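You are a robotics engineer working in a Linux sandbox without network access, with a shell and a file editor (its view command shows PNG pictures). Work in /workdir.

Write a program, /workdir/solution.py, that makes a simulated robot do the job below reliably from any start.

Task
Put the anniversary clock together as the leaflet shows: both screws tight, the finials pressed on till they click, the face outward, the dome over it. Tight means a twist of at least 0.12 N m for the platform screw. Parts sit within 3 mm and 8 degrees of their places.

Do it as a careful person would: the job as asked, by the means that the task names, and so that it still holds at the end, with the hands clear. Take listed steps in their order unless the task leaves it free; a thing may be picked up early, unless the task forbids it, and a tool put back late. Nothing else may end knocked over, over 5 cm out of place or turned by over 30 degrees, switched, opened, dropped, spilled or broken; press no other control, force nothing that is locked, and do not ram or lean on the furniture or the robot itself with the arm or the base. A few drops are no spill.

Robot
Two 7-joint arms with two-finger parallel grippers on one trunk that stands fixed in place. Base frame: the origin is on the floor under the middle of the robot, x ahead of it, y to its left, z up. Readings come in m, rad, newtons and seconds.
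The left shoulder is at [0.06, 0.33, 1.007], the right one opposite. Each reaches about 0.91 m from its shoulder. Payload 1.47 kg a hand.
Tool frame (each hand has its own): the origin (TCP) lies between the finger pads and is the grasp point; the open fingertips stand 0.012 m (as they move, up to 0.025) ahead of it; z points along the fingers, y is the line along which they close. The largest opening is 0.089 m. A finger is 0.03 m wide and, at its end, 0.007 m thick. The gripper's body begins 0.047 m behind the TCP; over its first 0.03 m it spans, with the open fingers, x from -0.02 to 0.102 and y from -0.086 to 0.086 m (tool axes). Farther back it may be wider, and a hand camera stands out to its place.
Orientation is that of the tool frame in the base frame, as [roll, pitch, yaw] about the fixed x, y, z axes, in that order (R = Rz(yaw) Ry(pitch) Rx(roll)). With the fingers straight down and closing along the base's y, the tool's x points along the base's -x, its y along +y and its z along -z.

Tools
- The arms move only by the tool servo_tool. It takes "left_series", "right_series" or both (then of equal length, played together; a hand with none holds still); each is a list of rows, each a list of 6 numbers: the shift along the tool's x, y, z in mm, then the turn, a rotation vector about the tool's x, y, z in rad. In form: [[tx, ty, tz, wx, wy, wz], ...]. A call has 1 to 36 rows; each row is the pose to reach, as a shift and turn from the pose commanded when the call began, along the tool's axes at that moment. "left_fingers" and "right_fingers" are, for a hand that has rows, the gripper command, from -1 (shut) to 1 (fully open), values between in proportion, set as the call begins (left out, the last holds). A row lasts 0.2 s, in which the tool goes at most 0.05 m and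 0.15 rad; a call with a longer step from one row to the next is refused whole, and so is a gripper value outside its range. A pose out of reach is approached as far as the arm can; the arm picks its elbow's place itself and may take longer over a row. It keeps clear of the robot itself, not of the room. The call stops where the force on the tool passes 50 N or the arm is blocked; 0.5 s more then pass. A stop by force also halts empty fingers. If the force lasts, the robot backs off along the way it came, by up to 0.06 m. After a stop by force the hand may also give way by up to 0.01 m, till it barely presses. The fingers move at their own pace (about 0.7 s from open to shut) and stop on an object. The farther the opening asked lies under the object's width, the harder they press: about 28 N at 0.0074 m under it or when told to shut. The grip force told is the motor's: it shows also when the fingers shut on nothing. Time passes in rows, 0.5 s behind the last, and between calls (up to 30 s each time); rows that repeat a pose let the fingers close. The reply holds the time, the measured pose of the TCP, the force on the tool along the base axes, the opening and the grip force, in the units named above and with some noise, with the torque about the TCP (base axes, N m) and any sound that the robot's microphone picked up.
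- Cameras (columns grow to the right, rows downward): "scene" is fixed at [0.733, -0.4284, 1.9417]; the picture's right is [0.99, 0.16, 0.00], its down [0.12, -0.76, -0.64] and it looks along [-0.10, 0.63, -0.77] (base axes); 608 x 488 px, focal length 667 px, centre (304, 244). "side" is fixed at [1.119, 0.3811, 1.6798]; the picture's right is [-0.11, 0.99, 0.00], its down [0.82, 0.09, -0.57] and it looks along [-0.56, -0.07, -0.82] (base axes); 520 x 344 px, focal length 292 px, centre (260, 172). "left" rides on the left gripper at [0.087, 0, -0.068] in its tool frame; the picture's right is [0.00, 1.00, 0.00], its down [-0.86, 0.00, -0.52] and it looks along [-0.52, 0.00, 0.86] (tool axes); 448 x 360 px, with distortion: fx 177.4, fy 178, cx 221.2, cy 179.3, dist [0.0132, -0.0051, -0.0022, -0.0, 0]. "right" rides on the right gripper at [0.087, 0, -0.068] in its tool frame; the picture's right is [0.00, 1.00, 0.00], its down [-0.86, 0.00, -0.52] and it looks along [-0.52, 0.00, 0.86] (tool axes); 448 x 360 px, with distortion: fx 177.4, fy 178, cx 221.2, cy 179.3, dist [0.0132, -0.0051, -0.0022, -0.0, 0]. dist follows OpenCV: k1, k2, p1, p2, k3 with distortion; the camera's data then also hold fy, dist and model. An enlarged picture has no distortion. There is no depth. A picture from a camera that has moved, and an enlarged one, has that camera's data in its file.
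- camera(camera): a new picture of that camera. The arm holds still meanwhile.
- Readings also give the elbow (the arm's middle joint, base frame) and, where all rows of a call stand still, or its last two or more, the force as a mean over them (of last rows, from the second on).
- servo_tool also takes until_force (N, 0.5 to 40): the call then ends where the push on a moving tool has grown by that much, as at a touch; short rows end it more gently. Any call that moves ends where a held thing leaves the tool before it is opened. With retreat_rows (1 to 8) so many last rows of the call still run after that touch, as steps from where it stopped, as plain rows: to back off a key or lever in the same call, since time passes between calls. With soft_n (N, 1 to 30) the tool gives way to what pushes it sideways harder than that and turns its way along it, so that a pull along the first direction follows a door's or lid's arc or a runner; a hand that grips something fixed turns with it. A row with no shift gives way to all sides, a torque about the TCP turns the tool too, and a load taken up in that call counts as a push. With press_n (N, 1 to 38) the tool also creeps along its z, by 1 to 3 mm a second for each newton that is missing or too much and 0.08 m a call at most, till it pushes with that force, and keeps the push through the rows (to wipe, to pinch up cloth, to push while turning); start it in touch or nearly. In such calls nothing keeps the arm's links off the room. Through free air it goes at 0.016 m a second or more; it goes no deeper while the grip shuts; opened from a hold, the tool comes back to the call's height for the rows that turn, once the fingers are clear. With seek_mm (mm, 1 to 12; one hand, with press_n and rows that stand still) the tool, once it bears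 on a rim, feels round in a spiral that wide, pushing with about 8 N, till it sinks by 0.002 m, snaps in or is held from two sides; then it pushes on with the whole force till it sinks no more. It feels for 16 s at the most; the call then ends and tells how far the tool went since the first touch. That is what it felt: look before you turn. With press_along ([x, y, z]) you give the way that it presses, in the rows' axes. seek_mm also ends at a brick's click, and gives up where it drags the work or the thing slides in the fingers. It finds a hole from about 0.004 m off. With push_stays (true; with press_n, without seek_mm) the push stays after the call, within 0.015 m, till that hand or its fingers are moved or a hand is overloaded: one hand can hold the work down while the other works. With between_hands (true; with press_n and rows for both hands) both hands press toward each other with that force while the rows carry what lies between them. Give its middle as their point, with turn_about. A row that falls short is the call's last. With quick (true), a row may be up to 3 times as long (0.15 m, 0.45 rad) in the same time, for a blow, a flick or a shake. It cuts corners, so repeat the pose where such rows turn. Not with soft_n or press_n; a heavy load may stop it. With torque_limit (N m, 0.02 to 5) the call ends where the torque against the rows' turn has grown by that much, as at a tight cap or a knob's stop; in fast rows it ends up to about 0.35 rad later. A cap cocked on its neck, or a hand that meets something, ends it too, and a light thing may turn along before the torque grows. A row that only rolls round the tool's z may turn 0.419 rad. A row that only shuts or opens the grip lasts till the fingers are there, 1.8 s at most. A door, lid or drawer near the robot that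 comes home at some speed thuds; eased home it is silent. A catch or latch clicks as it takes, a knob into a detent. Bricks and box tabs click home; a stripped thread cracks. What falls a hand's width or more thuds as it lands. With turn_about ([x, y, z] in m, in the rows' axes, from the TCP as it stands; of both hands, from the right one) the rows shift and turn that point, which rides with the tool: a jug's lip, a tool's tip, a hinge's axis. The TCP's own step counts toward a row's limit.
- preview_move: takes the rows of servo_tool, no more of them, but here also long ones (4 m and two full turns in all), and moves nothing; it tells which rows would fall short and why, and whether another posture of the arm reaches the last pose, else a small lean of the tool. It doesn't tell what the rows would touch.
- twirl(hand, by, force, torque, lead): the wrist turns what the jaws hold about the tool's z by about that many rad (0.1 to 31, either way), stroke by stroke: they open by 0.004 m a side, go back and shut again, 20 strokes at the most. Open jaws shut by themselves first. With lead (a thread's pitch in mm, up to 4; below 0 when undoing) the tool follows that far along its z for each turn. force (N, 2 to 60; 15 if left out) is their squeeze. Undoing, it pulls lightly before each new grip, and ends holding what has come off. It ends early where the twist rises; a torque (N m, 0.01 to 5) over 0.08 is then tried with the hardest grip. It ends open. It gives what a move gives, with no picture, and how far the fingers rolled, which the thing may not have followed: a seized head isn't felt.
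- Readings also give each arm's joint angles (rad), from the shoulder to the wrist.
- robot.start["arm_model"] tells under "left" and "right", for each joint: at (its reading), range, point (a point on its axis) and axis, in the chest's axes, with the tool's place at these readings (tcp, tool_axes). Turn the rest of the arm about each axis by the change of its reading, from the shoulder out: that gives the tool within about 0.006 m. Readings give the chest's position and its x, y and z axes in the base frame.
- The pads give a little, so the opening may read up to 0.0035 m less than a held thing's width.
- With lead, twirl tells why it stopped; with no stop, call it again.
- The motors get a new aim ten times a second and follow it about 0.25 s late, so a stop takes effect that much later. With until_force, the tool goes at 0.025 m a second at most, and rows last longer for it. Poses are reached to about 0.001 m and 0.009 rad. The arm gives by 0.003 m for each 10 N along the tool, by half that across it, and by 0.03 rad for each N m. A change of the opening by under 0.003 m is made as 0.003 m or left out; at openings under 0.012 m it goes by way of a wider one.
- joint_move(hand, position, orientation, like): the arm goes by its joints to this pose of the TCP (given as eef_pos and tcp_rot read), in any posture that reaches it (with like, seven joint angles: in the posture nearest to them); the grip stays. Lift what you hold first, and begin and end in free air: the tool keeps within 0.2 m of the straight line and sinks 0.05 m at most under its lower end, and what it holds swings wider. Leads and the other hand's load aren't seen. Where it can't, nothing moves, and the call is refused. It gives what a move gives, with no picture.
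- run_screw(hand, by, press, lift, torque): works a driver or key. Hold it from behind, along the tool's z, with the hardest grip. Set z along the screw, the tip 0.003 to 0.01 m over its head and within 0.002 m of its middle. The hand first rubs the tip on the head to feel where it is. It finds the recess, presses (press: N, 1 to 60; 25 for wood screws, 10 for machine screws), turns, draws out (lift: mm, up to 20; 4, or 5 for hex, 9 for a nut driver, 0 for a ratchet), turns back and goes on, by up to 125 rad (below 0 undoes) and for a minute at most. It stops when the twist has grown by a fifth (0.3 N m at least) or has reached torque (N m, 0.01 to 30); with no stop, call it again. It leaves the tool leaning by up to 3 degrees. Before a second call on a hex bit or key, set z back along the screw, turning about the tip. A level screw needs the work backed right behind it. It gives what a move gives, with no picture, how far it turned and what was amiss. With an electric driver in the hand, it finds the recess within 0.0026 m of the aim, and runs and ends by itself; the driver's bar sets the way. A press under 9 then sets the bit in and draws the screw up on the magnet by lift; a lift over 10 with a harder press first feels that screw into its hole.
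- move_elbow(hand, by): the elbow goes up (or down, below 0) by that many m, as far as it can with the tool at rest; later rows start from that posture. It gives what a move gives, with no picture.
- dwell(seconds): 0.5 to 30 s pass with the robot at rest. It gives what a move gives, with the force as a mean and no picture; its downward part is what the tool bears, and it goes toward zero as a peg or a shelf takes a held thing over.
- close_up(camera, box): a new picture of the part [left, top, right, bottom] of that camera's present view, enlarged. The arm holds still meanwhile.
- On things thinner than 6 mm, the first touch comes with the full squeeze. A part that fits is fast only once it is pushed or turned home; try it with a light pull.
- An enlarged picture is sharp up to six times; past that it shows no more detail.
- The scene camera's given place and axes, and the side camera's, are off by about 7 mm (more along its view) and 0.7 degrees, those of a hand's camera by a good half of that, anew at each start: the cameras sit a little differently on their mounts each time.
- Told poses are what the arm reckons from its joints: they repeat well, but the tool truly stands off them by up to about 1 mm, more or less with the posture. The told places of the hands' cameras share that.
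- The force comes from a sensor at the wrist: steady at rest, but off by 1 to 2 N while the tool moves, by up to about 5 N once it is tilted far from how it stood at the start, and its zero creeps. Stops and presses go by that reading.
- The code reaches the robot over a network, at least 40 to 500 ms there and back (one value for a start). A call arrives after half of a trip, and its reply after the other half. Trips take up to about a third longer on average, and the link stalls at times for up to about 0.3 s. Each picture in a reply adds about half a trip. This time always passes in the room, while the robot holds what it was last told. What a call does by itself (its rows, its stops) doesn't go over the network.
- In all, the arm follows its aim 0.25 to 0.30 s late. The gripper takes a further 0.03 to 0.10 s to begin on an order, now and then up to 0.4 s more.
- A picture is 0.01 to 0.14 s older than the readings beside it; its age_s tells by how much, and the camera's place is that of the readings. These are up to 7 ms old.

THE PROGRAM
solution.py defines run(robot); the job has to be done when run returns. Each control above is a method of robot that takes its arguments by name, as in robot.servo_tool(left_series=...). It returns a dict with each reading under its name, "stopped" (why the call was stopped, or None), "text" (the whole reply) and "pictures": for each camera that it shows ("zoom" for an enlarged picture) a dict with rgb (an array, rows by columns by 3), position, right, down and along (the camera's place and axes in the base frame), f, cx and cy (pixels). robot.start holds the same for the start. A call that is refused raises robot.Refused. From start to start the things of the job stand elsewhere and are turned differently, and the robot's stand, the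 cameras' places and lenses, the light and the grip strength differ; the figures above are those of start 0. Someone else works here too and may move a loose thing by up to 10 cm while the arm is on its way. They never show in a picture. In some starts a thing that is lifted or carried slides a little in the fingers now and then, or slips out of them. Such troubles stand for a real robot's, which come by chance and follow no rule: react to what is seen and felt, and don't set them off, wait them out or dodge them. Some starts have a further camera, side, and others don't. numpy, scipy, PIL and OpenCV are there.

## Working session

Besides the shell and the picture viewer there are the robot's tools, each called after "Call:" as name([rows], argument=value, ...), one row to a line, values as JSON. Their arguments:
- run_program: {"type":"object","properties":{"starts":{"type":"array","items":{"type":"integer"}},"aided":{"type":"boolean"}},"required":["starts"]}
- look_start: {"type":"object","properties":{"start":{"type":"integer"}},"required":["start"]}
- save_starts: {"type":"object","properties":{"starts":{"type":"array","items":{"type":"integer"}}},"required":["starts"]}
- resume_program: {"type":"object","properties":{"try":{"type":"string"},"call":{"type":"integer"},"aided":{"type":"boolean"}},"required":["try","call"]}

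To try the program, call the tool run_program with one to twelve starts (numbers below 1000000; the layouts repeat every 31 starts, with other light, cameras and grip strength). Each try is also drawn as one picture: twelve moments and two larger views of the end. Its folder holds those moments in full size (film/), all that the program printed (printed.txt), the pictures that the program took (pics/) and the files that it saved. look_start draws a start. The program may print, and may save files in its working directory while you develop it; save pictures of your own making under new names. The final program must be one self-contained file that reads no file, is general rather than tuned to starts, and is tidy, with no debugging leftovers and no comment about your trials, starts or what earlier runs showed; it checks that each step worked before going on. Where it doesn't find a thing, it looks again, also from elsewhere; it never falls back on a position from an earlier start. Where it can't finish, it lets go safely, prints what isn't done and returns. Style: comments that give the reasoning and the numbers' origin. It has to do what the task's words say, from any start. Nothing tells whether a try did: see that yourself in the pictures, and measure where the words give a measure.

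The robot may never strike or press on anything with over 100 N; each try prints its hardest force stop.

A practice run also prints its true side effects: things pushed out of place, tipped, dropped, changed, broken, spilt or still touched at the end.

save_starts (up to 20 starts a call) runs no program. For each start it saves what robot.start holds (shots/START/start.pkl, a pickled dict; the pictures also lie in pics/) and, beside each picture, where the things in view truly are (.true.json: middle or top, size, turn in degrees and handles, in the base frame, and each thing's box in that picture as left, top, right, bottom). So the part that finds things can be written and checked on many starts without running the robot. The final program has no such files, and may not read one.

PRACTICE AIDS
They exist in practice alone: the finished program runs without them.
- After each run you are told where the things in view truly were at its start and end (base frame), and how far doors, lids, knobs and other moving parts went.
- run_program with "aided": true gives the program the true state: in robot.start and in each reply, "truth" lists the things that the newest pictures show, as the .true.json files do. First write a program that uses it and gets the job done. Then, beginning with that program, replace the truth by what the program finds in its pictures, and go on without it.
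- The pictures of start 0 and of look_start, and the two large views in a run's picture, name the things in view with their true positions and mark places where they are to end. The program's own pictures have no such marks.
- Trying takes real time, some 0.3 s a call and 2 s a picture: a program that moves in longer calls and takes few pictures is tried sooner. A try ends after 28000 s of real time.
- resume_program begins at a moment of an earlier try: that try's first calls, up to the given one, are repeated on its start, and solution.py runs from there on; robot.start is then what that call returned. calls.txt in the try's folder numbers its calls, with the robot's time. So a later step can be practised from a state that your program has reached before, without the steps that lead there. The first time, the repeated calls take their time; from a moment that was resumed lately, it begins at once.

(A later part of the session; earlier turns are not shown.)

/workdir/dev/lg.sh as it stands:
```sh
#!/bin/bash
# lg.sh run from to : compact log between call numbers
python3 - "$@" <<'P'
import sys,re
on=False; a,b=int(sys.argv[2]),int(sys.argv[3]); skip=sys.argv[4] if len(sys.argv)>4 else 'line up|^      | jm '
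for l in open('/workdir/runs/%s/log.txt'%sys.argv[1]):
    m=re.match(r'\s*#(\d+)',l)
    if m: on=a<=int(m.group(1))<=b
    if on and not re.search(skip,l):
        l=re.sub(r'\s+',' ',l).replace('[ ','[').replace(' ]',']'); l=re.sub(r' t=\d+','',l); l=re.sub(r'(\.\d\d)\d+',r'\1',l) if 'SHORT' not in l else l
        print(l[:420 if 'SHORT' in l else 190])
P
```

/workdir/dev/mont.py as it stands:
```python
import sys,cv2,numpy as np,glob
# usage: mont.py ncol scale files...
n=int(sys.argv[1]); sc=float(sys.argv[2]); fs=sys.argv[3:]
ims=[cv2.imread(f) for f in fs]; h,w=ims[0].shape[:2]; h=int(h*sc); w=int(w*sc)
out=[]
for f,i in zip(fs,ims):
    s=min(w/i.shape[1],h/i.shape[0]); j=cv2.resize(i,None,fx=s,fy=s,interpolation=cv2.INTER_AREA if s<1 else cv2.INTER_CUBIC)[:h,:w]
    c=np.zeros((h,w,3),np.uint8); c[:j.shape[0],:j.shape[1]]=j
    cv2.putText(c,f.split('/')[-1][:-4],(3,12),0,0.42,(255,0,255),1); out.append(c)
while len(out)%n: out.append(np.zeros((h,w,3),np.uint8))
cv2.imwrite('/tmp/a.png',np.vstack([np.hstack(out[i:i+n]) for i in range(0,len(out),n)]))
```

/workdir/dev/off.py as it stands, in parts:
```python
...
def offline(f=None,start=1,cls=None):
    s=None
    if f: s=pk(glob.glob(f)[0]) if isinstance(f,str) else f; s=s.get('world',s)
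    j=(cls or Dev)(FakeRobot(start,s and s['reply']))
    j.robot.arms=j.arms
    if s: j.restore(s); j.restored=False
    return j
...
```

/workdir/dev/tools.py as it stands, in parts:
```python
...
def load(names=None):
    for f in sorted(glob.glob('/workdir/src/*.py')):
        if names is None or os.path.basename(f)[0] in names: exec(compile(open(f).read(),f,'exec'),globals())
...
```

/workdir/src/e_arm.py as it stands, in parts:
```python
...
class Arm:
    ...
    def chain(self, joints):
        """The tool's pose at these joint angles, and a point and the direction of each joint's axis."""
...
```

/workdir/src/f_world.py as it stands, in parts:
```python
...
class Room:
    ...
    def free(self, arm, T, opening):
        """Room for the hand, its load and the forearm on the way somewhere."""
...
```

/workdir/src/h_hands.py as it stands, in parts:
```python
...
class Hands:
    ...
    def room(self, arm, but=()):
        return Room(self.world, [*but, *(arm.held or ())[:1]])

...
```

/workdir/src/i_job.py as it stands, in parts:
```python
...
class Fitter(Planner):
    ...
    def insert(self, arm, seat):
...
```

```bash
cd /workdir; cat src/f_world.py
```

```text
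# ---------------------------------------------------------------- kinds of part, and how each can be held

def spins(n):
    return np.array([turn(z=2 * np.pi * k / n) for k in range(n)])


class Grip:
    """The tool's pose in a part's frame when the pads, this far apart, hold it at this point."""

    def __init__(self, pose, point, width, cost):
        self.pose, self.point, self.width, self.cost = pose, point, width, cost
        self.axial = pose[2, 2] < -0.999


class Hold:
    """A place to pinch (mm): height on the part's axis, azimuths of the closing line, width between the pads.

    depths: how far the fingertips may pass that place, the best first; leans: the angles (degrees)
    that the fingers may make with the part's axis; offsets: how far the place may lie off the pads' middle.
    """

    axes = np.eye(4)

    def __init__(self, height, azimuths, width, depths, leans=range(0, 91, 15), cost=0.0, offsets=(0, 6, 10)):
        self.height, self.azimuths, self.width, self.depths = height, azimuths, width, depths
        self.leans, self.cost, self.offsets = leans, cost, offsets

    def grips(self, solid):
        point, width = np.array([0, 0, self.height * MM]), self.width * MM
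        boxes = hand_boxes(width)
        for bearing, lean, offset, depth in itertools.product(
                self.azimuths, {s * a for a in self.leans for s in SIDES},
                {s * x for x in self.offsets for s in SIDES}, self.depths):
            pose = (shift(*point) @ self.axes @ turn(z=np.radians(bearing - 90)) @ turn(y=np.pi + np.radians(lean))
                    @ shift(-offset * MM, 0, depth * MM - fingertip(width)))
            gaps = box_gaps(solid.cloud, pose, boxes, 1)
            if gaps[:3].min() > -0.4 * MM and gaps[3:].min() > 4 * MM:
                yield Grip(pose, point, width, self.cost + abs(lean) / 90 + (offset / 16) ** 2
                           + 0.25 * self.depths.index(depth))


class EndHold(Hold):
    """By both ends: the only hold on a round part that lies crosswise so far away that the hand must lean out to it."""

    axes = frame([0, 0, 0], [1, 0, 0], [0, 1, 0])

    def __init__(self, length):
        super().__init__(length / 2, (90, 270), length, (4.5, 3.2), (0,), 1.5, (0, 8, 11.5))


class Kind:
    """symmetry: the turns that leave the part looking the same.

    rests: the ways it can lie on a flat top, the handiest first: each as the tilt of its axis and
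    the azimuth, in its own frame, of the side that is then uppermost (degrees).
    """

    def __init__(self, name, solid, symmetry, rests, holds):
        self.name, self.solid, self.symmetry, self.holds = name, solid, symmetry, holds
        self.count = {"weight": 4, "pillar": 2, "screw": 2, "finial": 2}.get(name, 1)
        self.round, self.rests = len(symmetry) > 4, [self.resting(*rest) for rest in rests]

    def resting(self, tilt, side=0):
        """The pose in which it lies like that at height zero, with its middle over the origin."""
        T = turn(y=-np.radians(tilt)) @ turn(z=-np.radians(side))
        return shift(*-apply(T, self.solid.middle)[:2], -apply(T, self.solid.points)[:, 2].min()) @ T

    def nearest_rest(self, pose):
        """Number of the rest that a pose is most like."""
        ups = (pose @ self.symmetry)[:, 2, :3]
        return int(np.argmax([(ups @ rest[2, :3]).max() for rest in self.rests]))

    def grips(self):
        return [grip for hold in self.holds for grip in hold.grips(self.solid)]


def with_ends_swapped(turns, height):
    return np.concatenate([turns, turns @ shift(z=height * MM) @ turn(y=np.pi)])


ROUND = spins(24)
KINDS = {kind.name: kind for kind in [
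    Kind("base", BASE, spins(2), [(0,)], []),
    Kind("pendulum", PENDULUM, spins(4), [(0,), (23,), (109,)], [
        Hold(45, (0, 22.5, 45, 67.5), 12.9, (7,), range(0, 76, 15), offsets=(0, 8))]),
    Kind("weight", WEIGHT, with_ends_swapped(spins(48), 15.8), [(0,), (90,)], [
        Hold(7.9, (90,), 16, (5.5, 4), (0, 8, 15, 30, 45, 60, 75, 90), offsets=(0, 9, 11.5)), EndHold(15.8)]),
    Kind("pillar", PILLAR, with_ends_swapped(ROUND, PILLAR_HEIGHT), [(0,), (90,)], [
        Hold(PILLAR_HEIGHT - 2, (90,), 15.2, (16,), (0,), offsets=(0,)),
        Hold(38, (90,), 13.8, (5,), (60, 75, 90), 0.3, (0,)),
        Hold(38, (90,), 15.2, (5,), (15, 30, 45), 0.5, (0, 8)), EndHold(PILLAR_HEIGHT)]),
    Kind("platform", PLATFORM, spins(2), [(0,), (90, 90), (146, 90)], [
        Hold(2.1, (90,), 28, (6, 3, 1.3), (0, 10, 20, 30, 45), offsets=(0, 11)),
        Hold(8.8, (0,), 27.6, (4,), (0, 10, 20, 30, 45), 5.0, (0, 11))]),
    Kind("screw", SCREW, ROUND, [(0,), (46,), (180,)], [
        Hold(6.3, (90,), 9, (1.2,), (0,), offsets=(0, 5, 8.5)),
        Hold(4.8, (90,), 12.3, (3,), range(0, 91, 10), 1.5, (0, 11.5)),
        Hold(1.2, (90,), 4.7, (2.2,), (116, 120, 125, 135, 150, 180), 0.0, (0, 12.5))]),
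    Kind("movement", MOVEMENT, spins(1), [(0,), (90, 270), (90, 0), (90, 180), (101, 90)], [
        Hold(26, (90, 270), 22, (10, 5), range(0, 91, 15), offsets=(0, 8)),
        Hold(30, (0, 180), 48, (6,), range(0, 91, 15), 0.6, (0, 8))]),
    Kind("finial", FINIAL, ROUND, [(0,), (90,)], [
        Hold(10, (90,), 11.7, (6.5, 4), range(0, 151, 15), offsets=(0, 7, 11.5)), EndHold(31)]),
    Kind("face", FACE, spins(1), [(90, 270), (90, 90)], [
        Hold(42, (0, 180), 49.6, (7, 4), (0, 15, 30, 45), offsets=(0, 9)),
        Hold(40, (0, 180), 49.6, (1,), (45, 60, 75, 90), 1.0, (0, 11.5))]),
    Kind("screwdriver", SCREWDRIVER, ROUND, [(83,)], [
        Hold(76, (90,), 34.6, (6, 3.5, 1), (25, 35, 45, 55, 65, 75, 83), offsets=(0, 6))]),
    Kind("dome", DOME, ROUND, [(0,)], [Hold(186, (90,), 22, (8, 5), range(0, 61, 15))])]}


class Thing:
    def __init__(self, solid, pose, kind=None, share=1.0):
        self.solid, self.pose, self.kind = solid, pose, kind
        self.share = share  # of its outline that was borne out when it was found
        self.host = None    # what it is fitted on

    @property
    def middle(self):
        return apply(self.pose, self.solid.middle)

    @property
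    def placed(self):
        return self.solid, self.pose


def part(name, pose, share=1.0):
    return Thing(KINDS[name].solid, pose, KINDS[name], share)


# ---------------------------------------------------------------- what stands where, and the room left for a hand

class World:
    def __init__(self, table):
        self.table, self.boards, self.scenery, self.parts = table, [], [], []
        self.top = None     # outline of the table's top
        self.unseen = 0.0   # up to this height (base frame) there may be things not yet found

    @property
    def centre(self):
        """Midway between the boards, with x from the left one to the right one."""
        left, right = (b.pose[:3, 3] for b in self.boards)
        return frame((left + right) / 2, UP, right - left)

    @property
    def things(self):
        return self.boards + self.scenery + self.parts

    def ground(self, points):
        """Height of the table or board under each point."""
        points = np.asarray(points, float)
        z = np.full(points.shape[:-1], self.table)
        for b in self.boards:
            on = (np.abs(apply(inv(b.pose), points)[..., :2]) < b.solid.high[:2]).all(-1)
            z = np.where(on, self.table + BOARD_THICK, z)
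        return z

    def shift_with_load(self, thing, pose):
        """Give a thing a new pose, and take along what is fitted on it."""
        for other in self.parts:
            if other.host is thing:
                self.shift_with_load(other, pose @ inv(thing.pose) @ other.pose)
        thing.pose = pose

    def near(self, point, radius, but=()):
        """(solid, pose) of the things about a point, to be drawn with one that is being fitted."""
        return [t.placed for t in self.things if t not in but and norm(t.middle - point) < radius + t.solid.radius]


class Room:
    """The world's obstacles as points: all of them near the fingers, one in 10 mm for the rest of the hand."""

    def __init__(self, world, but=(), extra=()):
        self.world, self.to_centre = world, inv(world.centre)
        clouds = [apply(T, solid.cloud) for solid, T in [t.placed for t in world.things if t not in but] + list(extra)]
        self.fine = np.vstack(clouds + [np.zeros((1, 3))])
        self.coarse = np.asfortranarray(thinned(self.fine, 0.01), np.float32)
        self.tree, self.coarse_tree = (cKDTree(points, balanced_tree=False) for points in (self.fine, self.coarse))

    def pierced(self, tools, boxes):
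        """A quick test of many poses at once: whether something lies right within the hand."""
        probes = boxes.mean(1)[:, None] + np.diff(boxes, axis=1) * np.outer([-0.5, 0, 0.5], [0, 0, 1])
        radii = np.repeat(np.diff(boxes, axis=1).min((1, 2)) / 2, 3)
        probes[..., 2] = np.clip(probes[..., 2], boxes[:, :1, 2] + radii[::3, None], boxes[:, 1:, 2] - radii[::3, None])
        probes = np.vstack([*probes, *probes * [1, -1, 1]])
        points = tools[:, None, :3, 3] + np.einsum("kij,pj->kpi", tools[:, :3, :3], probes)
        return (self.coarse_tree.query(points, distance_upper_bound=radii.max())[0] < np.tile(radii, 2)).any(1)

    def gap(self, T, boxes, corners, exact=True):
        """Room between the hand and the things, and between the fingers and the ground.

        Only the fingers may come really close: the rest of the hand is known less well.
        """
        gaps = box_gaps(self.coarse, T, boxes) - 5 * MM
        if exact and gaps[:3].min() < 8 * MM:
            low, high = boxes[:3, 0].min(0), boxes[:3, 1].max(0)
            close = self.tree.query_ball_point(apply(T, [0, 0, (low[2] + high[2]) / 2]), np.hypot(high[1], 0.039) + 8 * MM)
            gaps[:3] = np.minimum(box_gaps(self.fine[close], T, boxes[:3], 1) - [0, 0, 1.5 * MM], 8 * MM)
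        points = apply(T, corners)
        height = points[:, 2] - self.world.ground(points) - np.where(corners[:, 2] < -0.04, 6 * MM, 0)
        # The table fills a recess 1.3 m wide; the forearm joins the wrist sideways, and needs more room.
        to_wall = 0.61 - np.abs(apply(self.to_centre, points)[:, 0]) - np.where(corners[:, 2] < -0.2, 0.07, 0)
        return min(gaps.min(), to_wall.min()), height.min()

    def load_gap(self, solid, T):
        """Room round the bounding box of a thing that is carried."""
        box, lowest = np.array([[solid.low, solid.high]]) - solid.middle, apply(T, solid.points)
        return min(box_gaps(self.coarse, T @ shift(*solid.middle), box)[0] - 3 * MM,
                   (lowest[:, 2] - self.world.ground(lowest)).min())

    def free(self, arm, T, opening):
        """Room for the hand, its load and the forearm on the way somewhere."""
        boxes, corners = hand_shape(round(opening, 3))
        gap = min(self.gap(T, boxes, corners, exact=False))
        if arm.held:
            gap = min(gap, self.load_gap(arm.held[0].solid, T @ arm.held[1]))
        wrist = arm.wrist(T)
        forearm = wrist + np.outer([0, 0.25, 0.5], arm.shoulder + 0.25 * UP - wrist)
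        return min(gap, lengths(self.coarse[:, None] - forearm).min() - 0.06)

    def elbow_gap(self, arm, elbow):
        return min(0.55 - abs(apply(self.to_centre, elbow)[0]), elbow[0] - arm.shoulder[0] + arm.rear)

    def suits(self, arm, T):
        """Whether the arm truly reaches a pose, with room for its elbow; strain is only a quick estimate."""
        joints = arm.posture(T)
        return joints is not None and self.elbow_gap(arm, arm.chain(joints)[1][3]) > -0.01


@functools.lru_cache(maxsize=256)
def hand_shape(opening, gap=None):
    boxes = hand_boxes(opening, gap)
    return boxes, hand_corners(boxes)


def route(arm, room, goal, opening):
    """A short way to a pose that keeps 15 mm from everything, or as much as its ends do.

    Rows never set the elbow right again, and can leave the wrist flipped over; so the hand only goes up and
    down by rows, and crosses by the joints into a posture of our choice.
    Returns the stations up, the postures across and the stations down.
    """
    ends = (arm.pose, arm.reading("joint angles")), (goal, arm.posture(goal))
    wanted = min(0.015, *(room.free(arm, T, opening) - 2 * MM for T, _ in ends))

    def lifted(T, height, back):
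        out = T.copy()
        out[:3, 3] += back * unit((arm.shoulder - T[:3, 3]) * [1, 1, 0])
        out[2, 3] = max(out[2, 3], height)
        return out

    def follow(A, B, joints):
        for share in np.linspace(0, 1, int(norm(A[:3, 3] - B[:3, 3]) / 0.02 + 1.99))[1:]:
            T = A + (B - A) * share
            if joints is not None:
                joints = arm.solve(T, joints) if room.free(arm, T, opening) > wanted else None
        return joints

    @functools.cache
    def leg(end, height, back):
        """From an end up to that height: straight up while the arm reaches, then back toward the shoulder."""
        T, joints = ends[end]
        top = lifted(T, height, back)
        for share in (1, 0.6, 0.3, 0) if back else (1,):
            knee = lifted(T, T[2, 3] + share * (height - T[2, 3]), 0)
            reached = follow(knee, top, follow(T, knee, joints))
            if reached is not None:
                return [B for A, B in ((T, knee), (knee, top)) if not np.allclose(A, B)], reached
        return None

    def crossing(a, b, splits=2):
        """Postures that lead from a to b. The joints move evenly, so the tool sags on a long swing; that one is split."""
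        A, B = arm.chain(a)[0], arm.chain(b)[0]
        n = int(norm(A[:3, 3] - B[:3, 3]) / 0.02 + np.abs(a - b).max() / 0.12) + 2
        for share in sorted(np.arange(1, n) / n, key=lambda share: abs(share - 0.5)):
            T, points, _ = arm.chain(a + (b - a) * share)
            # Well within what joint_move allows, so that it takes this plain way.
            if T[2, 3] < min(A[2, 3], B[2, 3]) - 0.03 or norm((T - A - (B - A) * share)[:3, 3]) > 0.12:
                T = arm.chain((a + b) / 2)[0]
                T[:3, 3] = (A + B)[:3, 3] / 2
                middle = arm.solve(T, (a + b) / 2, [0] * 6) if splits else None
                first = middle is not None and crossing(a, middle, splits - 1)
                second = first and crossing(middle, b, splits - 1)
                return second and first + second
            if room.elbow_gap(arm, points[3]) < min(room.elbow_gap(arm, arm.reading("elbow")), 0) - 0.02:
                return None
            if room.free(arm, T, opening) < wanted:
                return None
        return [b]

    backs, low = (0, 0.04, 0.08, 0.14, 0.22), max(min(T[2, 3] for T, _ in ends), room.world.unseen + 0.03)
    for _, height, back in sorted((rise + 1.2 * back, low + rise, back) for back in backs
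                                  for rise in (0, 0.03, 0.06, 0.1, 0.14, 0.18, 0.23, 0.29, 0.36)):
        up, down = (next(filter(None, (leg(end, height, b) for b in backs if b >= back)), None) for end in (0, 1))
        postures = up and down and crossing(up[1], down[1])
        if postures:
            return up[0], postures, down[0][::-1][1:] + [goal] * bool(down[0])
    raise Trouble("no free way for the hand")


# ---------------------------------------------------------------- choosing a grip

OPEN_BY = 6 * MM    # round a part that is to be picked up
LET_GO_BY = 4 * MM  # from one that is set down


def backed(T, way):
    """The tool's pose that much higher, as nearly as it can go without moving along its closing line."""
    return shift(*(way * unit(UP - T[:3, 1] * T[2, 1]))) @ T


def tightness(gap, ample, least):
    return np.inf if gap < least else 2.0 * max(1 - gap / ample, 0) ** 2


class Stances:
    """The ways for one arm to have a part at one of some poses, with each grip; coming and going straight up."""

    def __init__(self, arm, room, grips, poses, rise, spare, costs=0.0):
        self.arm, self.room, self.grips, self.poses, self.rise, self.spare = arm, room, grips, poses, rise, spare
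        self.tools = poses[None] @ np.array([g.pose for g in grips])[:, None]
        lean = np.arccos(np.clip(-self.tools[..., 2, 2], -1, 1))
        roll = np.arcsin(np.minimum(np.abs(self.tools[..., 2, 1]), 1))
        self.rough = (np.maximum(arm.strain(self.tools), arm.strain(shift(z=rise) @ self.tools))
                      + 0.3 * lean + 2 * roll + np.where(roll > 0.5, np.inf, 0) + costs)
        for g in range(len(grips)):
            lowest = (self.shape(g)[1] @ self.tools[g, :, 2, :3].T).min(0) + self.tools[g, :, 2, 3]
            self.rough[g, lowest < room.world.table + 0.4 * MM] = np.inf
        self.bound, self.known = self.rough.min(1), {}

    def shape(self, g):
        return hand_shape(self.grips[g].width + self.spare, self.grips[g].width)

    def cost(self, g, k, limit=np.inf):
        shape = self.shape(g)
        gap, height = self.room.gap(self.tools[g, k], *shape)
        cost = self.rough[g, k] + tightness(gap, 5 * MM, 0.5 * MM) + tightness(height, 2 * MM, 0.4 * MM) / 2
        for up in np.arange(0.012, self.rise + 0.011, 0.012):
            if cost < limit:
                higher = self.room.gap(backed(self.tools[g, k], up), *shape)[0]
                if higher < gap:
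                    cost, gap = cost + tightness(higher, 5 * MM, 0.5 * MM), higher
        leaning = self.tools[g, k, 2, 2] > -0.95
        if cost < limit and leaning and not self.room.suits(self.arm, raised(self.tools[g, k], self.rise)):
            return np.inf
        return cost

    def best(self, g):
        """Cost and number of the best pose for this grip."""
        if g not in self.known:
            self.known[g] = self.search(g)
        return self.known[g]

    def search(self, g):
        best, order = (np.inf, None), np.argsort(self.rough[g])[:min(100, np.isfinite(self.rough[g]).sum())]
        for k in order[~self.room.pierced(self.tools[g, order], self.shape(g)[0])]:
            if self.rough[g, k] >= best[0]:
                break
            best = min(best, (self.cost(g, k, best[0]), k), key=lambda pair: pair[0])
        return best


class Strokes(Stances):
    """Stances all round a screw, 15 degrees apart; a stroke needs so many steps of them in a row, clockwise."""

    STEPS = 7

    def search(self, g):
        costs = [self.cost(g, k) if np.isfinite(rough) else np.inf for k, rough in enumerate(self.rough[g])]
        worst = np.max([np.roll(costs, step) for step in range(self.STEPS + 1)], axis=0)
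        return worst.min(), int(worst.argmin())


class Plan:
    def __init__(self, cost=np.inf, thing=None, arm=None, grip=None, poses=(None,), spare=OPEN_BY, seat=None):
        self.cost, self.thing, self.arm, self.grip, self.spare = cost, thing, arm, grip, spare
        self.poses, self.taken, self.put = poses, poses[0], poses[-1]    # the part's pose at each end
        self.seat = seat    # None if it is only set down


def best_plan(thing, *ends, seat=None):
    """The cheapest grip that suits these ends of a carry."""
    plan, grips = Plan(), ends[0].grips
    bounds = np.array([g.cost for g in grips]) + sum(end.bound for end in ends)
    for g in np.argsort(bounds):
        cost, poses = bounds[g], []
        for end in ends:
            if cost < plan.cost:
                more, k = end.best(g)
                cost += more - end.bound[g]
                poses.append(None if k is None else end.poses[k])
        if cost < plan.cost:
            plan = Plan(cost, thing, ends[0].arm, grips[g], poses, ends[0].spare, seat)
    return plan


def cheapest(plans):
    return min(plans, key=lambda plan: plan.cost, default=Plan())
```

```bash
cd /workdir; cat src/e_arm.py; dev/lg.sh 044_start16 330 420 '^      ' | head -50
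```

```text
# ---------------------------------------------------------------- the arms

UPPER_ARM, FOREARM = 0.298, 0.351
ARM_SPAN = 0.636    # shoulder to wrist with the elbow nearly straight (0.649 at the very most)
STRAIGHT_ELBOW = 0.58   # the fourth joint's angle 3 mm short of that
WRIST_LIMIT = 2.85  # the last joint stops a little short of half a turn to each side
STICK = 0.3 * MM    # scatter of the tool round its commanded place, as the joints stick


class Trouble(Exception):
    """A step did not work; the caller looks again and tries anew."""


def cross(a, b):
    return np.stack([a[..., 1] * b[..., 2] - a[..., 2] * b[..., 1], a[..., 2] * b[..., 0] - a[..., 0] * b[..., 2],
                     a[..., 0] * b[..., 1] - a[..., 1] * b[..., 0]], -1)


def lengths(v):
    return np.sqrt((v * v).sum(-1))


def between(A, B, step):
    """Poses along the straight way from A to B, at most that far and 0.13 rad apart."""
    row = to_row(inv(A) @ B)
    n = int(max(norm(row[:3]) / step, norm(row[3:]) / 0.13)) + 1
    return [A @ from_row(row * k / n) for k in range(1, n + 1)]


class Arm:
    def __init__(self, link, name):
        self.link, self.name, self.eye = link, name, Eye()
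        self.shoulder = np.array(link.reply["chest position"]) + [0.06, 0.33 if name == "left" else -0.33, 0]
        self.held = None    # (thing, its pose in the tool frame)
        self.plan = None    # by which it was taken
        self.rear = 0.035   # how far the elbow may go behind the shoulder
        self.aim, self.doubt = self.pose, STICK ** 2
        self.model = {key: np.array(value, float) for key, value in link.robot.start["arm_model"][name].items()}
        self.chest = shift(*link.reply["chest position"])

    def reading(self, key):
        return np.array(self.link.reply[f"{self.name}_{key}"], float)

    @property
    def pose(self):
        T = shift(*self.reading("eef_pos"))
        T[:3, :3] = Rotation.from_euler("xyz", self.reading("tcp_rot")).as_matrix()
        return T

    @property
    def opening(self):
        return float(np.clip(self.reading("gripper_width"), 0, FULL_OPENING))

    # The wrist's last two axes cross 247 mm behind the TCP, and the forearm ends 76 mm aside from there.
    def wrist(self, T):
        z = T[..., :3, 2]
        hub = T[..., :3, 3] - 0.247 * z
        aside = hub - self.shoulder
        aside = aside - z * (aside * z).sum(-1, keepdims=True)
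        return hub - 0.076 * aside / np.maximum(lengths(aside), 1e-6)[..., None]

    def neutral_x(self, position, z):
        """Where the tool's x points with the last joint at zero: away from the shoulder, swung along with z."""
        out = (position - 0.247 * z - self.shoulder) * [1, 1, 0]
        out = out / lengths(out)[..., None]
        return out - (z - UP) * ((out * z).sum(-1) / np.maximum(1 - z[..., 2], 1e-6))[..., None]

    def twist(self, T):
        z, x = T[..., :3, 2], T[..., :3, 0]
        u = self.neutral_x(T[..., :3, 3], z)
        return np.arctan2((cross(u, x) * z).sum(-1), (u * x).sum(-1))

    def strain(self, T, slack=0):
        """How awkward each pose is for this arm; infinite where it can't be taken.

        Plans keep off the limits; slack (up to 1) gives that margin back, for poses that came out a little off.
        """
        wrist, twist = self.wrist(T), np.abs(self.twist(T))
        span, out = lengths(wrist - self.shoulder), lengths((wrist - self.shoulder)[..., :2])
        inward = -(T[..., :2, 2] * (wrist - self.shoulder)[..., :2]).sum(-1) / out
        # The room behind the robot is out of sight and may be tight, so the elbow stays over the robot's own stand.
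        bend = np.arccos(np.clip((UPPER_ARM ** 2 + span ** 2 - FOREARM ** 2) / (2 * UPPER_ARM * span), -1, 1))
        back = -UPPER_ARM * np.cos(np.arctan2((wrist - self.shoulder)[..., 2], out) + bend)
        possible = ((span < ARM_SPAN + 0.008 * slack) & (out > 0.19 - 0.02 * slack) & (twist < WRIST_LIMIT + 0.1 * slack)
                    & (inward < 0.8 + 0.1 * slack) & (T[..., 2, 2] < 0.1 + 0.1 * slack) & (back < self.rear + 0.03 * slack))
        return np.where(possible, np.maximum(span - 0.6, 0) * 12 + 0.08 * twist + np.maximum(twist - 2.3, 0)
                        + np.maximum(0.26 - out, 0) * 10 + np.maximum(inward, 0), np.inf)

    def posed(self, position, z, twist):
        position, z = np.asarray(position, float), unit(z)
        return frame(position, z, self.neutral_x(position, z)) @ turn(z=twist)

    def chain(self, joints):
        """The tool's pose at these joint angles, and a point and the direction of each joint's axis."""
        T, points, axes = self.chest, [], []
        for point, axis, angle_from_model in zip(self.model["point"], self.model["axis"], joints - self.model["at"]):
            points.append(apply(T, point))
            axes.append(T[:3, :3] @ axis)
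            T = T @ shift(*point) @ turn(*unit(axis) * angle_from_model) @ shift(*-point)
        x, _, z = self.model["tool_axes"]
        return T @ frame(self.model["tcp"], z, x), np.array(points), np.array(axes)

    def solve(self, T, joints, pulls=(0, 0, 0)):
        """The least change of the joints that gives a pose, which is how rows are followed; None if it is out of reach.

        Each pull is a step that also draws the elbow up, the forearm's roll to zero and all joints off their limits.
        """
        low, high = self.model["range"].T
        low = np.where(np.arange(7) == 3, STRAIGHT_ELBOW, low)
        margin = np.minimum(np.minimum(joints - low, high - joints) - 0.02, 0.1 if any(pulls) else 0.03)
        for pull in pulls:
            tool, points, axes = self.chain(joints)
            error = np.r_[T[:3, 3] - tool[:3, 3], 0.3 * to_row(T @ inv(tool))[3:]]
            J = np.vstack([cross(axes, tool[:3, 3] - points).T, 0.3 * axes.T])
            wish = 3 * (np.clip(joints, low + 0.3, high - 0.3) - joints) - joints * [0, 0, 0.3, 0, 0.5, 0, 0]
            wish[:3] += 9 * cross(axes[:3], points[3] - points[:3])[:, 2]
            wish *= pull
            step = wish + J.T @ np.linalg.solve(J @ J.T + 1e-4 * np.eye(6), error - J @ wish)
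            joints = joints + step / max(norm(step) / 0.4, 1)
        return joints if norm(error) < 3 * MM and (np.minimum(joints - low, high - joints) > margin).all() else None

    def posture(self, T):
        """The handiest joint angles for a pose, or None."""
        out = self.wrist(T) - self.shoulder
        lean = np.arctan2(T[:3, 2] @ unit(out * [1, 1, 0]), -T[2, 2])
        mirror = self.model["axis"][0, 2]
        guess = np.array([mirror * azimuth(out), 0.5, 0, 1.8, 0, 0.8 - lean, mirror * self.twist(T)])
        return self.solve(T, guess, [0.55] * 26 + [0.2] * 2 + [0] * 3)

    def swing_to(self, joints):
        T = self.chain(joints)[0]
        why = self.use("joint_move", hand=self.name, position=T[:3, 3].tolist(), like=joints.tolist(),
                       orientation=Rotation.from_matrix(T[:3, :3]).as_euler("xyz").tolist())
        if why:
            raise Trouble(f"the {self.name} arm stopped: {why}")

    def play(self, poses, opening=None, **options):
        """Go through the poses. Returns why the arm stopped short, or None.

        Rows count from the commanded pose, which isn't told. The tool scatters round it, so it is carried
        on from call to call and drawn toward each reading: the more, the longer the way that led there.
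        """
        poses = list(poses)
        if opening is not None:
            options[f"{self.name}_fingers"] = float(np.clip(2 * opening / FULL_OPENING - 1, -1, 1))
        while poses:
            here, doubt, rows = inv(self.aim), self.doubt, []
            while poses and len(rows) < 36:
                row = to_row(here @ poses[0])
                rows.append([float(v) for v in row * [1000, 1000, 1000, 1, 1, 1]])
                last = poses.pop(0)
            why = self.use("servo_tool", **{f"{self.name}_series": rows}, **options)
            if why:
                return why
            off = to_row(inv(last) @ self.pose)
            if "press_n" not in options and norm(off[:3]) < 3 * MM:
                doubt += (0.003 * norm((here @ last)[:3, 3])) ** 2 + 1e-8
                trust = doubt / (doubt + STICK ** 2)
                self.aim, self.doubt = last @ from_row(off * np.repeat([trust, 0.35], 3)), (1 - trust) * doubt
        return None

    def use(self, tool, **arguments):
        why = self.link.call(tool, **arguments)
        self.aim, self.doubt = self.pose, STICK ** 2
        if self.held and "left the tool" in (why or ""):
            thing, self.held = self.held[0], None
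            raise Trouble(f"the {thing.kind.name} slipped out of the {self.name} hand")
        return why

    def go(self, *stations, opening=None, step=0.04, **options):
        poses = [self.aim]
        for T in stations:
            poses += between(poses[-1], T, step)
        return self.play(poses[1:] + poses[-1:], opening, **options)

    def grip(self, opening):
        self.play([self.aim], opening)


class Link:
    """The robot, and the newest readings that it gave."""

    def __init__(self, robot):
        self.robot, self.reply = robot, robot.start

    def call(self, tool, **arguments):
        """Run a tool that moves; returns why it ended early, or None."""
        try:
            self.reply = getattr(self.robot, tool)(**arguments)
        except self.robot.Refused as refusal:
            raise Trouble(f"{tool} was refused: {refusal}")
        return self.reply["stopped"] or next((key for key in self.reply if "out of reach" in key), None)


 #332 jm left dt 3.2 dq 0.39 dp 0.11 miss 0.02 0.6 [0.3 0.5 -0.1 1.2 -0.2 1.4 -0.2] 
 #346 jm left dt 3.5 dq 0.67 dp 0.20 miss 0.03 0.5 [-0.4 0.5 0.1 1.2 0.2 1.4 0.2] 
#359 survey table 0.73 
#359 plan screw left 1.48 left 6.46 staged [-11.5 0. 26.73 -0. -3141.59 -0.] 
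 #361 jm left dt 1.7 dq 0.73 dp 0.55 miss 0.02 0.9 [0.2 0.6 0.3 1.8 0.6 0.6 -0.1] 
 #365 jm left dt 1.8 dq 0.55 dp 0.00 miss 0.05 0.7 [0.6 0.7 0. 1.6 -0. 0.8 -0.] 
 #366 jm left dt 1.5 dq 0.52 dp 0.00 miss 0.02 0.5 [1. 0.7 -0.3 1.7 -0.6 0.7 0.] 
#368 examine screw [648.2 -93.9 752.2] tilt 0.0 0.87 
#368 plan screw left 1.48 left 6.34 staged [-13.9 0. 26.08 0. 2617.99 0.] 
 #369 jm left dt 2.9 dq 0.81 dp 0.04 miss 0.03 0.5 [0.7 0.9 -0. 1.2 -0.1 1. -0.8] 
 #370 jm left dt 1.8 dq 0.80 dp 0.04 miss 0.02 0.6 [0.4 1.1 0.2 0.9 0.4 1.1 -1.6] 
#373 last look screw [648.3 -93.8 752.4] tilt 0.0 0.69 0.71 
#376 grip screw 0.01 0.01 [-0.43 -0.02 -0.63 0.56 1.41 3.47] 
 #379 jm left dt 3.1 dq 1.83 dp 0.50 miss 0.02 0.6 [0.1 0.4 -0.2 2.1 -0.1 0.1 0.2] 
#382 in hand screw [667.8 409.2 765.2] tilt 0.3 0.8 [0.09 -0.01 0.45 0.01 0.3 0.03] 
#384 set down True [0.17 -0.17 0.24] 
#386 step fit the screw (2 to go) 
#386 plan screw left 1.48 left 1.51 direct [0. 0. 29.92 -0. -3141.59 -0.] 
 #388 jm left dt 1.5 dq 0.63 dp 0.02 miss 0.04 1.0 [0.1 0.5 -0.2 1.8 -0.3 0.7 -0.2] 
 #392 jm left dt 1.9 dq 0.63 dp 0.02 miss 0.02 1.3 [-0.4 0.5 0.2 1.9 0.3 0.6 0.2] 
#395 examine screw [666.9 410.2 752.7] tilt 0.0 0.75 
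#395 plan screw left 1.48 left 1.49 direct [0. 0. 29.92 -0. -3141.59 -0.] 
 #396 jm left dt 2.0 dq 0.31 dp 0.02 miss 0.01 0.3 [-0.1 0.6 -0. 1.6 -0. 0.9 0.1] 
#399 last look screw [667. 410.1 752.7] tilt 0.0 0.73 0.69 
#402 grip screw 0.00 0.00 [-0.05 0.24 -0.34 -0.61 -0. -1.85] 
 #404 jm left dt 1.3 dq 0.45 dp 0.31 miss 0.02 1.0 [0.3 0.7 -0. 1.2 0. 1.2 -0.1] 
#407 in hand screw [680.5 112.7 850.9] tilt 0.2 0.90 [-0.04 0.03 -0.02 0.02 0.46 0.02] 
#409 base base [672.6 71.8 787.5] tilt 0.0 0.02 [-0.11 0.05 0. -0. 0.01 0.] 
TROUBLE the base is not where it was ['work', 'bring', 'insert', 'look', 'measure_host'] 
 #411 jm left dt 1.1 dq 0.46 dp 0.29 miss 0.50 223.9 [-0.1 0.5 -0. 1.8 0. 0.8 0.1] stopped (left hand): the force on the tool passed its limit at 81 N (the readings are from after the stop);
#416 step fit the screw (2 to go) 
 #418 jm left dt 1.6 dq 0.70 dp 0.03 miss 0.01 0.8 [0.1 0.3 0.1 1.4 0.2 1.2 0.6] 
```

```bash
cd /workdir; ls runs/044_start16 | grep "n04[01]"; python dev/mont.py 2 1 runs/044_start16/n0409_base_base0.jpg runs/044_start16/n0407_inhand_screw0.jpg; grep -v "^      " runs/044_start16/calls.txt | sed -n 400,414p | cut -c1-200; grep -n "base\|platform" runs/044_start16/log.txt | tail -12 | cut -c1-200
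```

```text
n0407_inhand_screw0.jpg
n0407_inhand_screw0.pkl
n0409_base_base0.jpg
n0409_base_base0.pkl
400 346.3 s servo_tool
401 348.3 s servo_tool
402 349.3 s servo_tool
403 351.0 s servo_tool
404 352.3 s joint_move
405 353.4 s servo_tool
406 353.5 s close_up
407 353.6 s close_up
408 353.8 s close_up
409 353.9 s close_up
410 355.3 s servo_tool
411 356.4 s joint_move
412 357.6 s servo_tool
413 358.7 s servo_tool
414 360.1 s servo_tool
90:#229 t=198 in hand platform [671.8  73.4 852.9] tilt 0.4 0.7055 [-0.04 -0.02 -0.12 -0.01  2.87  1.67]
91:#231 t=198 base base [671.9  72.2 787.6] tilt 0.1 0.8571 [-0.32  0.05  0.03  0.04  0.01 -0.  ]
94:#236 t=204 in hand platform [672.3  72.7 852.8] tilt 0.2 0.726 [-0.11 -0.01 -0.07  0.18  3.72  0.55]
95:#238 t=204 base base [671.8  72.3 787.6] tilt 0.1 0.872 [0.09 0.11 0.02 0.03 0.01 0.  ]
102:#247 t=215 in hand platform [672.4  72.9 852.7] tilt 0.1 0.7123 [-0.04  0.01  0.06  0.22  1.2  -0.09]
103:#249 t=215 base base [672.1  72.1 787.6] tilt 0.1 0.8594 [-0.21 -0.32  0.02  0.03  0.01 -0.  ]
107:#256 t=224 confirm platform [672.   71.7 837.6] tilt 0.4 0.6316 [-0.33  0.09  0.22 -4.41 -4.22  2.11]
130:      base [673.  72. 787.] t0 
168:#409 t=353 base base [672.6  71.8 787.5] tilt 0.0 0.025 [-0.11  0.05  0.   -0.    0.01  0.  ]
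169:TROUBLE the base is not where it was ['work', 'bring', 'insert', 'look', 'measure_host']
180:      base [668. 208. 787.] t0 
220:      base [668. 208. 787.] t0 
```

View /tmp/a.png

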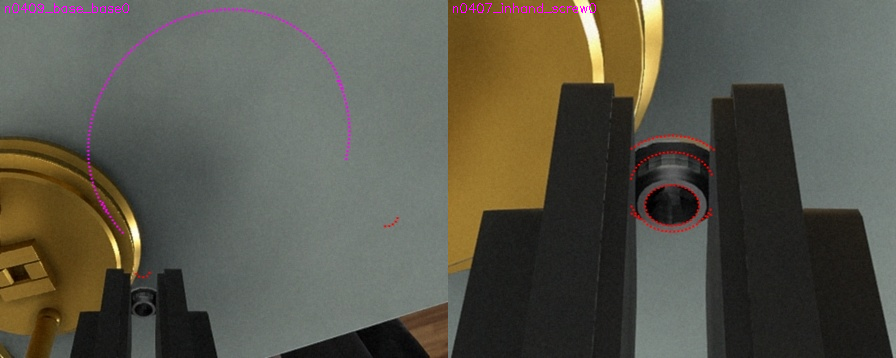

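```bash
cd /workdir; ls runs/044_start16/ | grep -v "^n0\|^s0"; cat runs/044_start16/printed.txt | cut -c1-300; ls runs/044_start16/film; python - <<'P'
import pickle,numpy as np
np.set_printoptions(suppress=True,precision=3,linewidth=200)
Q=pickle.load(open('/workdir/runs/044_start16/q.pkl','rb'))
for q in Q:
    if 376<=q[0]<=414: print(q[0],q[1],q[2],np.array(q[4][0]),'->',np.array(q[5][0]),np.array(q[5][1]))
P
```

```text
calls.txt
film
film.png
log.txt
pics
printed.txt
q.pkl
solution.py
While trying to fit the screw (2 to go): the fingers met something on their way to the screw.
While trying to fit the screw (2 to go): the base is not where it was.
While trying to fit the screw (2 to go): no hand can take the screw as it lies.
While trying to fit the screw (2 to go): no hand can take the screw as it lies.
While trying to fit the screw (2 to go): no free way for the hand.
Not done: fit the screw (2 to go); tighten the screws; fit the movement (1 to go); fit the finial (2 to go); fit the face (1 to go); fit the dome (1 to go).
calls 612 t 520 real 647
00_0s.png
01_22s.png
02_45s.png
03_84s.png
04_108s.png
05_142s.png
06_178s.png
07_222s.png
08_276s.png
09_353s.png
10_437s.png
11_520s.png
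376 left servo_tool [ 0.649 -0.092  0.778] -> [ 0.649 -0.092  0.778] [-3.139 -0.525 -1.962]
377 left servo_tool [ 0.649 -0.092  0.778] -> [ 0.649 -0.093  0.818] [-3.139 -0.525 -1.962]
378 left servo_tool [ 0.649 -0.093  0.818] -> [ 0.649 -0.093  0.867] [-3.141 -0.525 -1.962]
379 left joint_move [ 0.649 -0.093  0.867] -> [0.665 0.41  0.868] [-3.138 -0.527  0.26 ]
380 left servo_tool [0.665 0.41  0.868] -> [0.665 0.408 0.791] [ 3.136 -0.522  0.263]
383 left servo_tool [0.665 0.408 0.791] -> [0.664 0.409 0.791] [ 3.136 -0.52   0.263]
384 left servo_tool [0.664 0.409 0.791] -> [0.665 0.409 0.778] [ 3.136 -0.52   0.263]
385 left servo_tool [0.665 0.409 0.778] -> [0.665 0.409 0.778] [ 3.136 -0.52   0.263]
386 left servo_tool [0.665 0.409 0.778] -> [0.664 0.409 0.818] [ 3.136 -0.52   0.263]
387 left servo_tool [0.664 0.409 0.818] -> [0.664 0.41  0.84 ] [ 3.136 -0.52   0.263]
388 left joint_move [0.664 0.41  0.84 ] -> [0.651 0.397 0.841] [-2.841 -0.016 -0.384]
389 left servo_tool [0.651 0.397 0.841] -> [0.65  0.397 0.81 ] [-2.845 -0.019 -0.377]
392 left joint_move [0.65  0.397 0.81 ] -> [0.648 0.417 0.811] [ 2.843 -0.023  0.644]
393 left servo_tool [0.648 0.417 0.811] -> [0.648 0.418 0.811] [ 2.843 -0.021  0.641]
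396 left joint_move [0.648 0.418 0.811] -> [0.667 0.41  0.819] [-3.14   0.002  0.224]
397 left servo_tool [0.667 0.41  0.819] -> [0.667 0.409 0.8  ] [ 3.138 -0.004  0.225]
400 left servo_tool [0.667 0.409 0.8  ] -> [0.667 0.41  0.79 ] [-3.138 -0.004  0.326]
401 left servo_tool [0.667 0.41  0.79 ] -> [0.667 0.409 0.779] [3.141 0.    0.324]
402 left servo_tool [0.667 0.409 0.779] -> [0.667 0.41  0.779] [3.141 0.    0.326]
403 left servo_tool [0.667 0.41  0.779] -> [0.667 0.41  0.818] [3.141 0.    0.326]
404 left joint_move [0.667 0.41  0.818] -> [0.681 0.114 0.891] [-3.138  0.003 -0.457]
405 left servo_tool [0.681 0.114 0.891] -> [0.68  0.113 0.877] [ 3.138 -0.003 -0.459]
410 left servo_tool [0.68  0.113 0.877] -> [0.642 0.126 0.877] [ 3.138 -0.003 -0.459]
411 left joint_move [0.642 0.126 0.877] -> [0.653 0.189 0.862] [ 3.136 -0.002 -0.302]
412 left servo_tool [0.653 0.189 0.862] -> [0.653 0.188 0.861] [ 3.136 -0.002 -0.304]
413 left servo_tool [0.653 0.188 0.861] -> [0.653 0.188 0.861] [ 3.136 -0.002 -0.304]
414 left servo_tool [0.653 0.188 0.861] -> [0.653 0.189 0.901] [ 3.136 -0.004 -0.304]
```

View /workdir/runs/044_start16/film.png

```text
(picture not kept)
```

```bash
cd /workdir; cat dev/off.py; ls runs/044_start16/s0*; cat > /tmp/p1.py <<'P'
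import sys,pickle; sys.path.insert(0,'/workdir/dev')
from off import *
import glob
j=offline(sorted(glob.glob('/workdir/runs/044_start16/s0280*'))[0],16)
Q={q[0]:q for q in pickle.load(open('/workdir/runs/044_start16/q.pkl','rb'))}
arm=j.arms[0]; room=j.room(arm)
for n in (379,404):
    a,b=np.array(Q[n][4][2]),np.array(Q[n][5][2]); print(n,a,b)
    for s in np.linspace(0,1,16):
        T=arm.chain(a+(b-a)*s)[0]; print('%.2f'%s,(T[:3,3]*1000).round(),'gap %.1f'%(1000*room.free(arm,T,0.012)))
a,b=np.array(Q[411][4][2]),np.array(Q[411][5][2]); print(a,b,b-a)
P
python /tmp/p1.py; grep "#411" runs/044_start16/log.txt
```

```text
OFFLINE=1
exec(open('/workdir/dev/tools.py').read()); load(); exec(open('/workdir/dev/dbg.py').read().replace('def overlay','def overlay2').replace('overlay(v','overlay2(v'))
class FakeRobot:
    """goes wherever it is told; no contacts"""
    Refused=RuntimeError
    def __init__(s,start=1,reply=None):
        s.start=pk('/workdir/shots/%d/start.pkl'%start); s.start.update(reply or {}); s.n=0; s.r={k:v for k,v in s.start.items() if k!='pictures'}; s.r['stopped']=None; s.rows=0
    def pose(s,h):
        T=shift(*s.r[h+'_eef_pos']); T[:3,:3]=Rotation.from_euler('xyz',s.r[h+'_tcp_rot']).as_matrix(); return T
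    def servo_tool(s,**a):
        s.n+=1; s.r=dict(s.r)
        for h in HANDS:
            if h+'_series' in a:
                rows=np.array(a[h+'_series']); assert 1<=len(rows)<=36; s.rows+=len(rows); P=[np.eye(4)]+[from_row(r*[MM,MM,MM,1,1,1]) for r in rows]
                for A,B in zip(P,P[1:]): d=to_row(inv(A)@B); assert norm(d[:3])<.05 and norm(d[3:])<.15,d
                T=s.pose(h)@P[-1]; s.r[h+'_eef_pos']=T[:3,3]; s.r[h+'_tcp_rot']=Rotation.from_matrix(T[:3,:3]).as_euler('xyz')
                arm=s.arms[HANDS.index(h)]; q=np.array(s.r[h+'_joint angles']); T0=T@inv(P[-1])
                for X in P[1:]:
                    q=arm.solve(T0@X,q); assert q is not None,'row out of reach'
                s.r[h+'_joint angles']=q; s.r[h+'_elbow']=arm.chain(q)[1][3]
                if h+'_fingers' in a: s.r[h+'_gripper_width']=.0445*(1+a[h+'_fingers'])
        return s.r
    def joint_move(s,hand,position,orientation,like):
        s.n+=1; s.r=dict(s.r); s.r.update({hand+'_eef_pos':position,hand+'_tcp_rot':orientation,hand+'_joint angles':like,hand+'_elbow':s.arms[HANDS.index(hand)].chain(np.array(like))[1][3]}); return s.r
def offline(f=None,start=1,cls=None):
    s=None
    if f: s=pk(glob.glob(f)[0]) if isinstance(f,str) else f; s=s.get('world',s)
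    j=(cls or Dev)(FakeRobot(start,s and s['reply']))
    j.robot.arms=j.arms
    if s: j.restore(s); j.restored=False
    return j
def saved_view(j,f):
    d=pk(f); v=loadview(f,j.arms[HANDS.index(d['arm'])].eye); v.hidden_by=[(fingers(d['w']),v.tool)]; return v
runs/044_start16/s0158_pillar1.pkl
runs/044_start16/s0188_platform1.pkl
runs/044_start16/s0260_screw2.pkl
runs/044_start16/s0280_screw2.pkl
runs/044_start16/s0386_screw2.pkl
runs/044_start16/s0416_screw2.pkl
runs/044_start16/s0507_screw2.pkl
runs/044_start16/s0605_screw2.pkl
379 [ 0.36  1.06  0.24  0.81  0.33  1.24 -1.58] [ 0.07  0.35 -0.2   2.13 -0.09  0.15  0.24]
0.00 [649. -93. 866.] gap 18.9
0.07 [666. -66. 859.] gap 20.0
0.13 [682. -37. 854.] gap 20.0
0.20 [697.  -5. 850.] gap 11.6
0.27 [709.  28. 847.] gap -5.1
0.33 [719.  64. 846.] gap 5.2
0.40 [727. 100. 845.] gap 20.0
0.47 [731. 137. 846.] gap 20.0
0.53 [733. 175. 847.] gap 20.0
0.60 [732. 212. 849.] gap 20.0
0.67 [728. 249. 852.] gap 20.0
0.73 [721. 285. 855.] gap 20.0
0.80 [711. 319. 859.] gap 20.0
0.87 [698. 352. 862.] gap 20.0
0.93 [683. 382. 865.] gap 20.0
1.00 [665. 410. 868.] gap 20.0
404 [-0.11  0.64 -0.03  1.58  0.02  0.92  0.18] [ 0.33  0.73  0.01  1.2  -0.01  1.21 -0.12]
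0.00 [667. 410. 818.] gap 20.0
0.07 [673. 391. 823.] gap 20.0
0.13 [678. 372. 828.] gap 20.0
0.20 [683. 353. 832.] gap 20.0
0.27 [687. 333. 837.] gap 20.0
0.33 [690. 313. 842.] gap 20.0
0.40 [693. 293. 847.] gap 20.0
0.47 [695. 273. 852.] gap 20.0
0.53 [696. 253. 856.] gap 20.0
0.60 [696. 233. 861.] gap 20.0
0.67 [695. 213. 866.] gap 20.0
0.73 [694. 193. 871.] gap 20.0
0.80 [692. 172. 876.] gap 20.0
0.87 [689. 152. 881.] gap 20.0
0.93 [686. 132. 886.] gap 20.0
1.00 [681. 112. 891.] gap 20.0
[ 0.33  0.58  0.02  1.5  -0.01  1.06 -0.12] [ 0.23  0.57  0.01  1.56  0.    1.01 -0.07] [-0.1  -0.01 -0.01  0.06  0.01 -0.05  0.05]
   #411 jm left dt 1.1 dq 0.46 dp 0.29 miss 0.50 223.9 [-0.1  0.5 -0.   1.8  0.   0.8  0.1] stopped (left hand): the force on the tool passed its limit at 81 N (the readings are from after the stop); the commanded pose is now the measured one 
```

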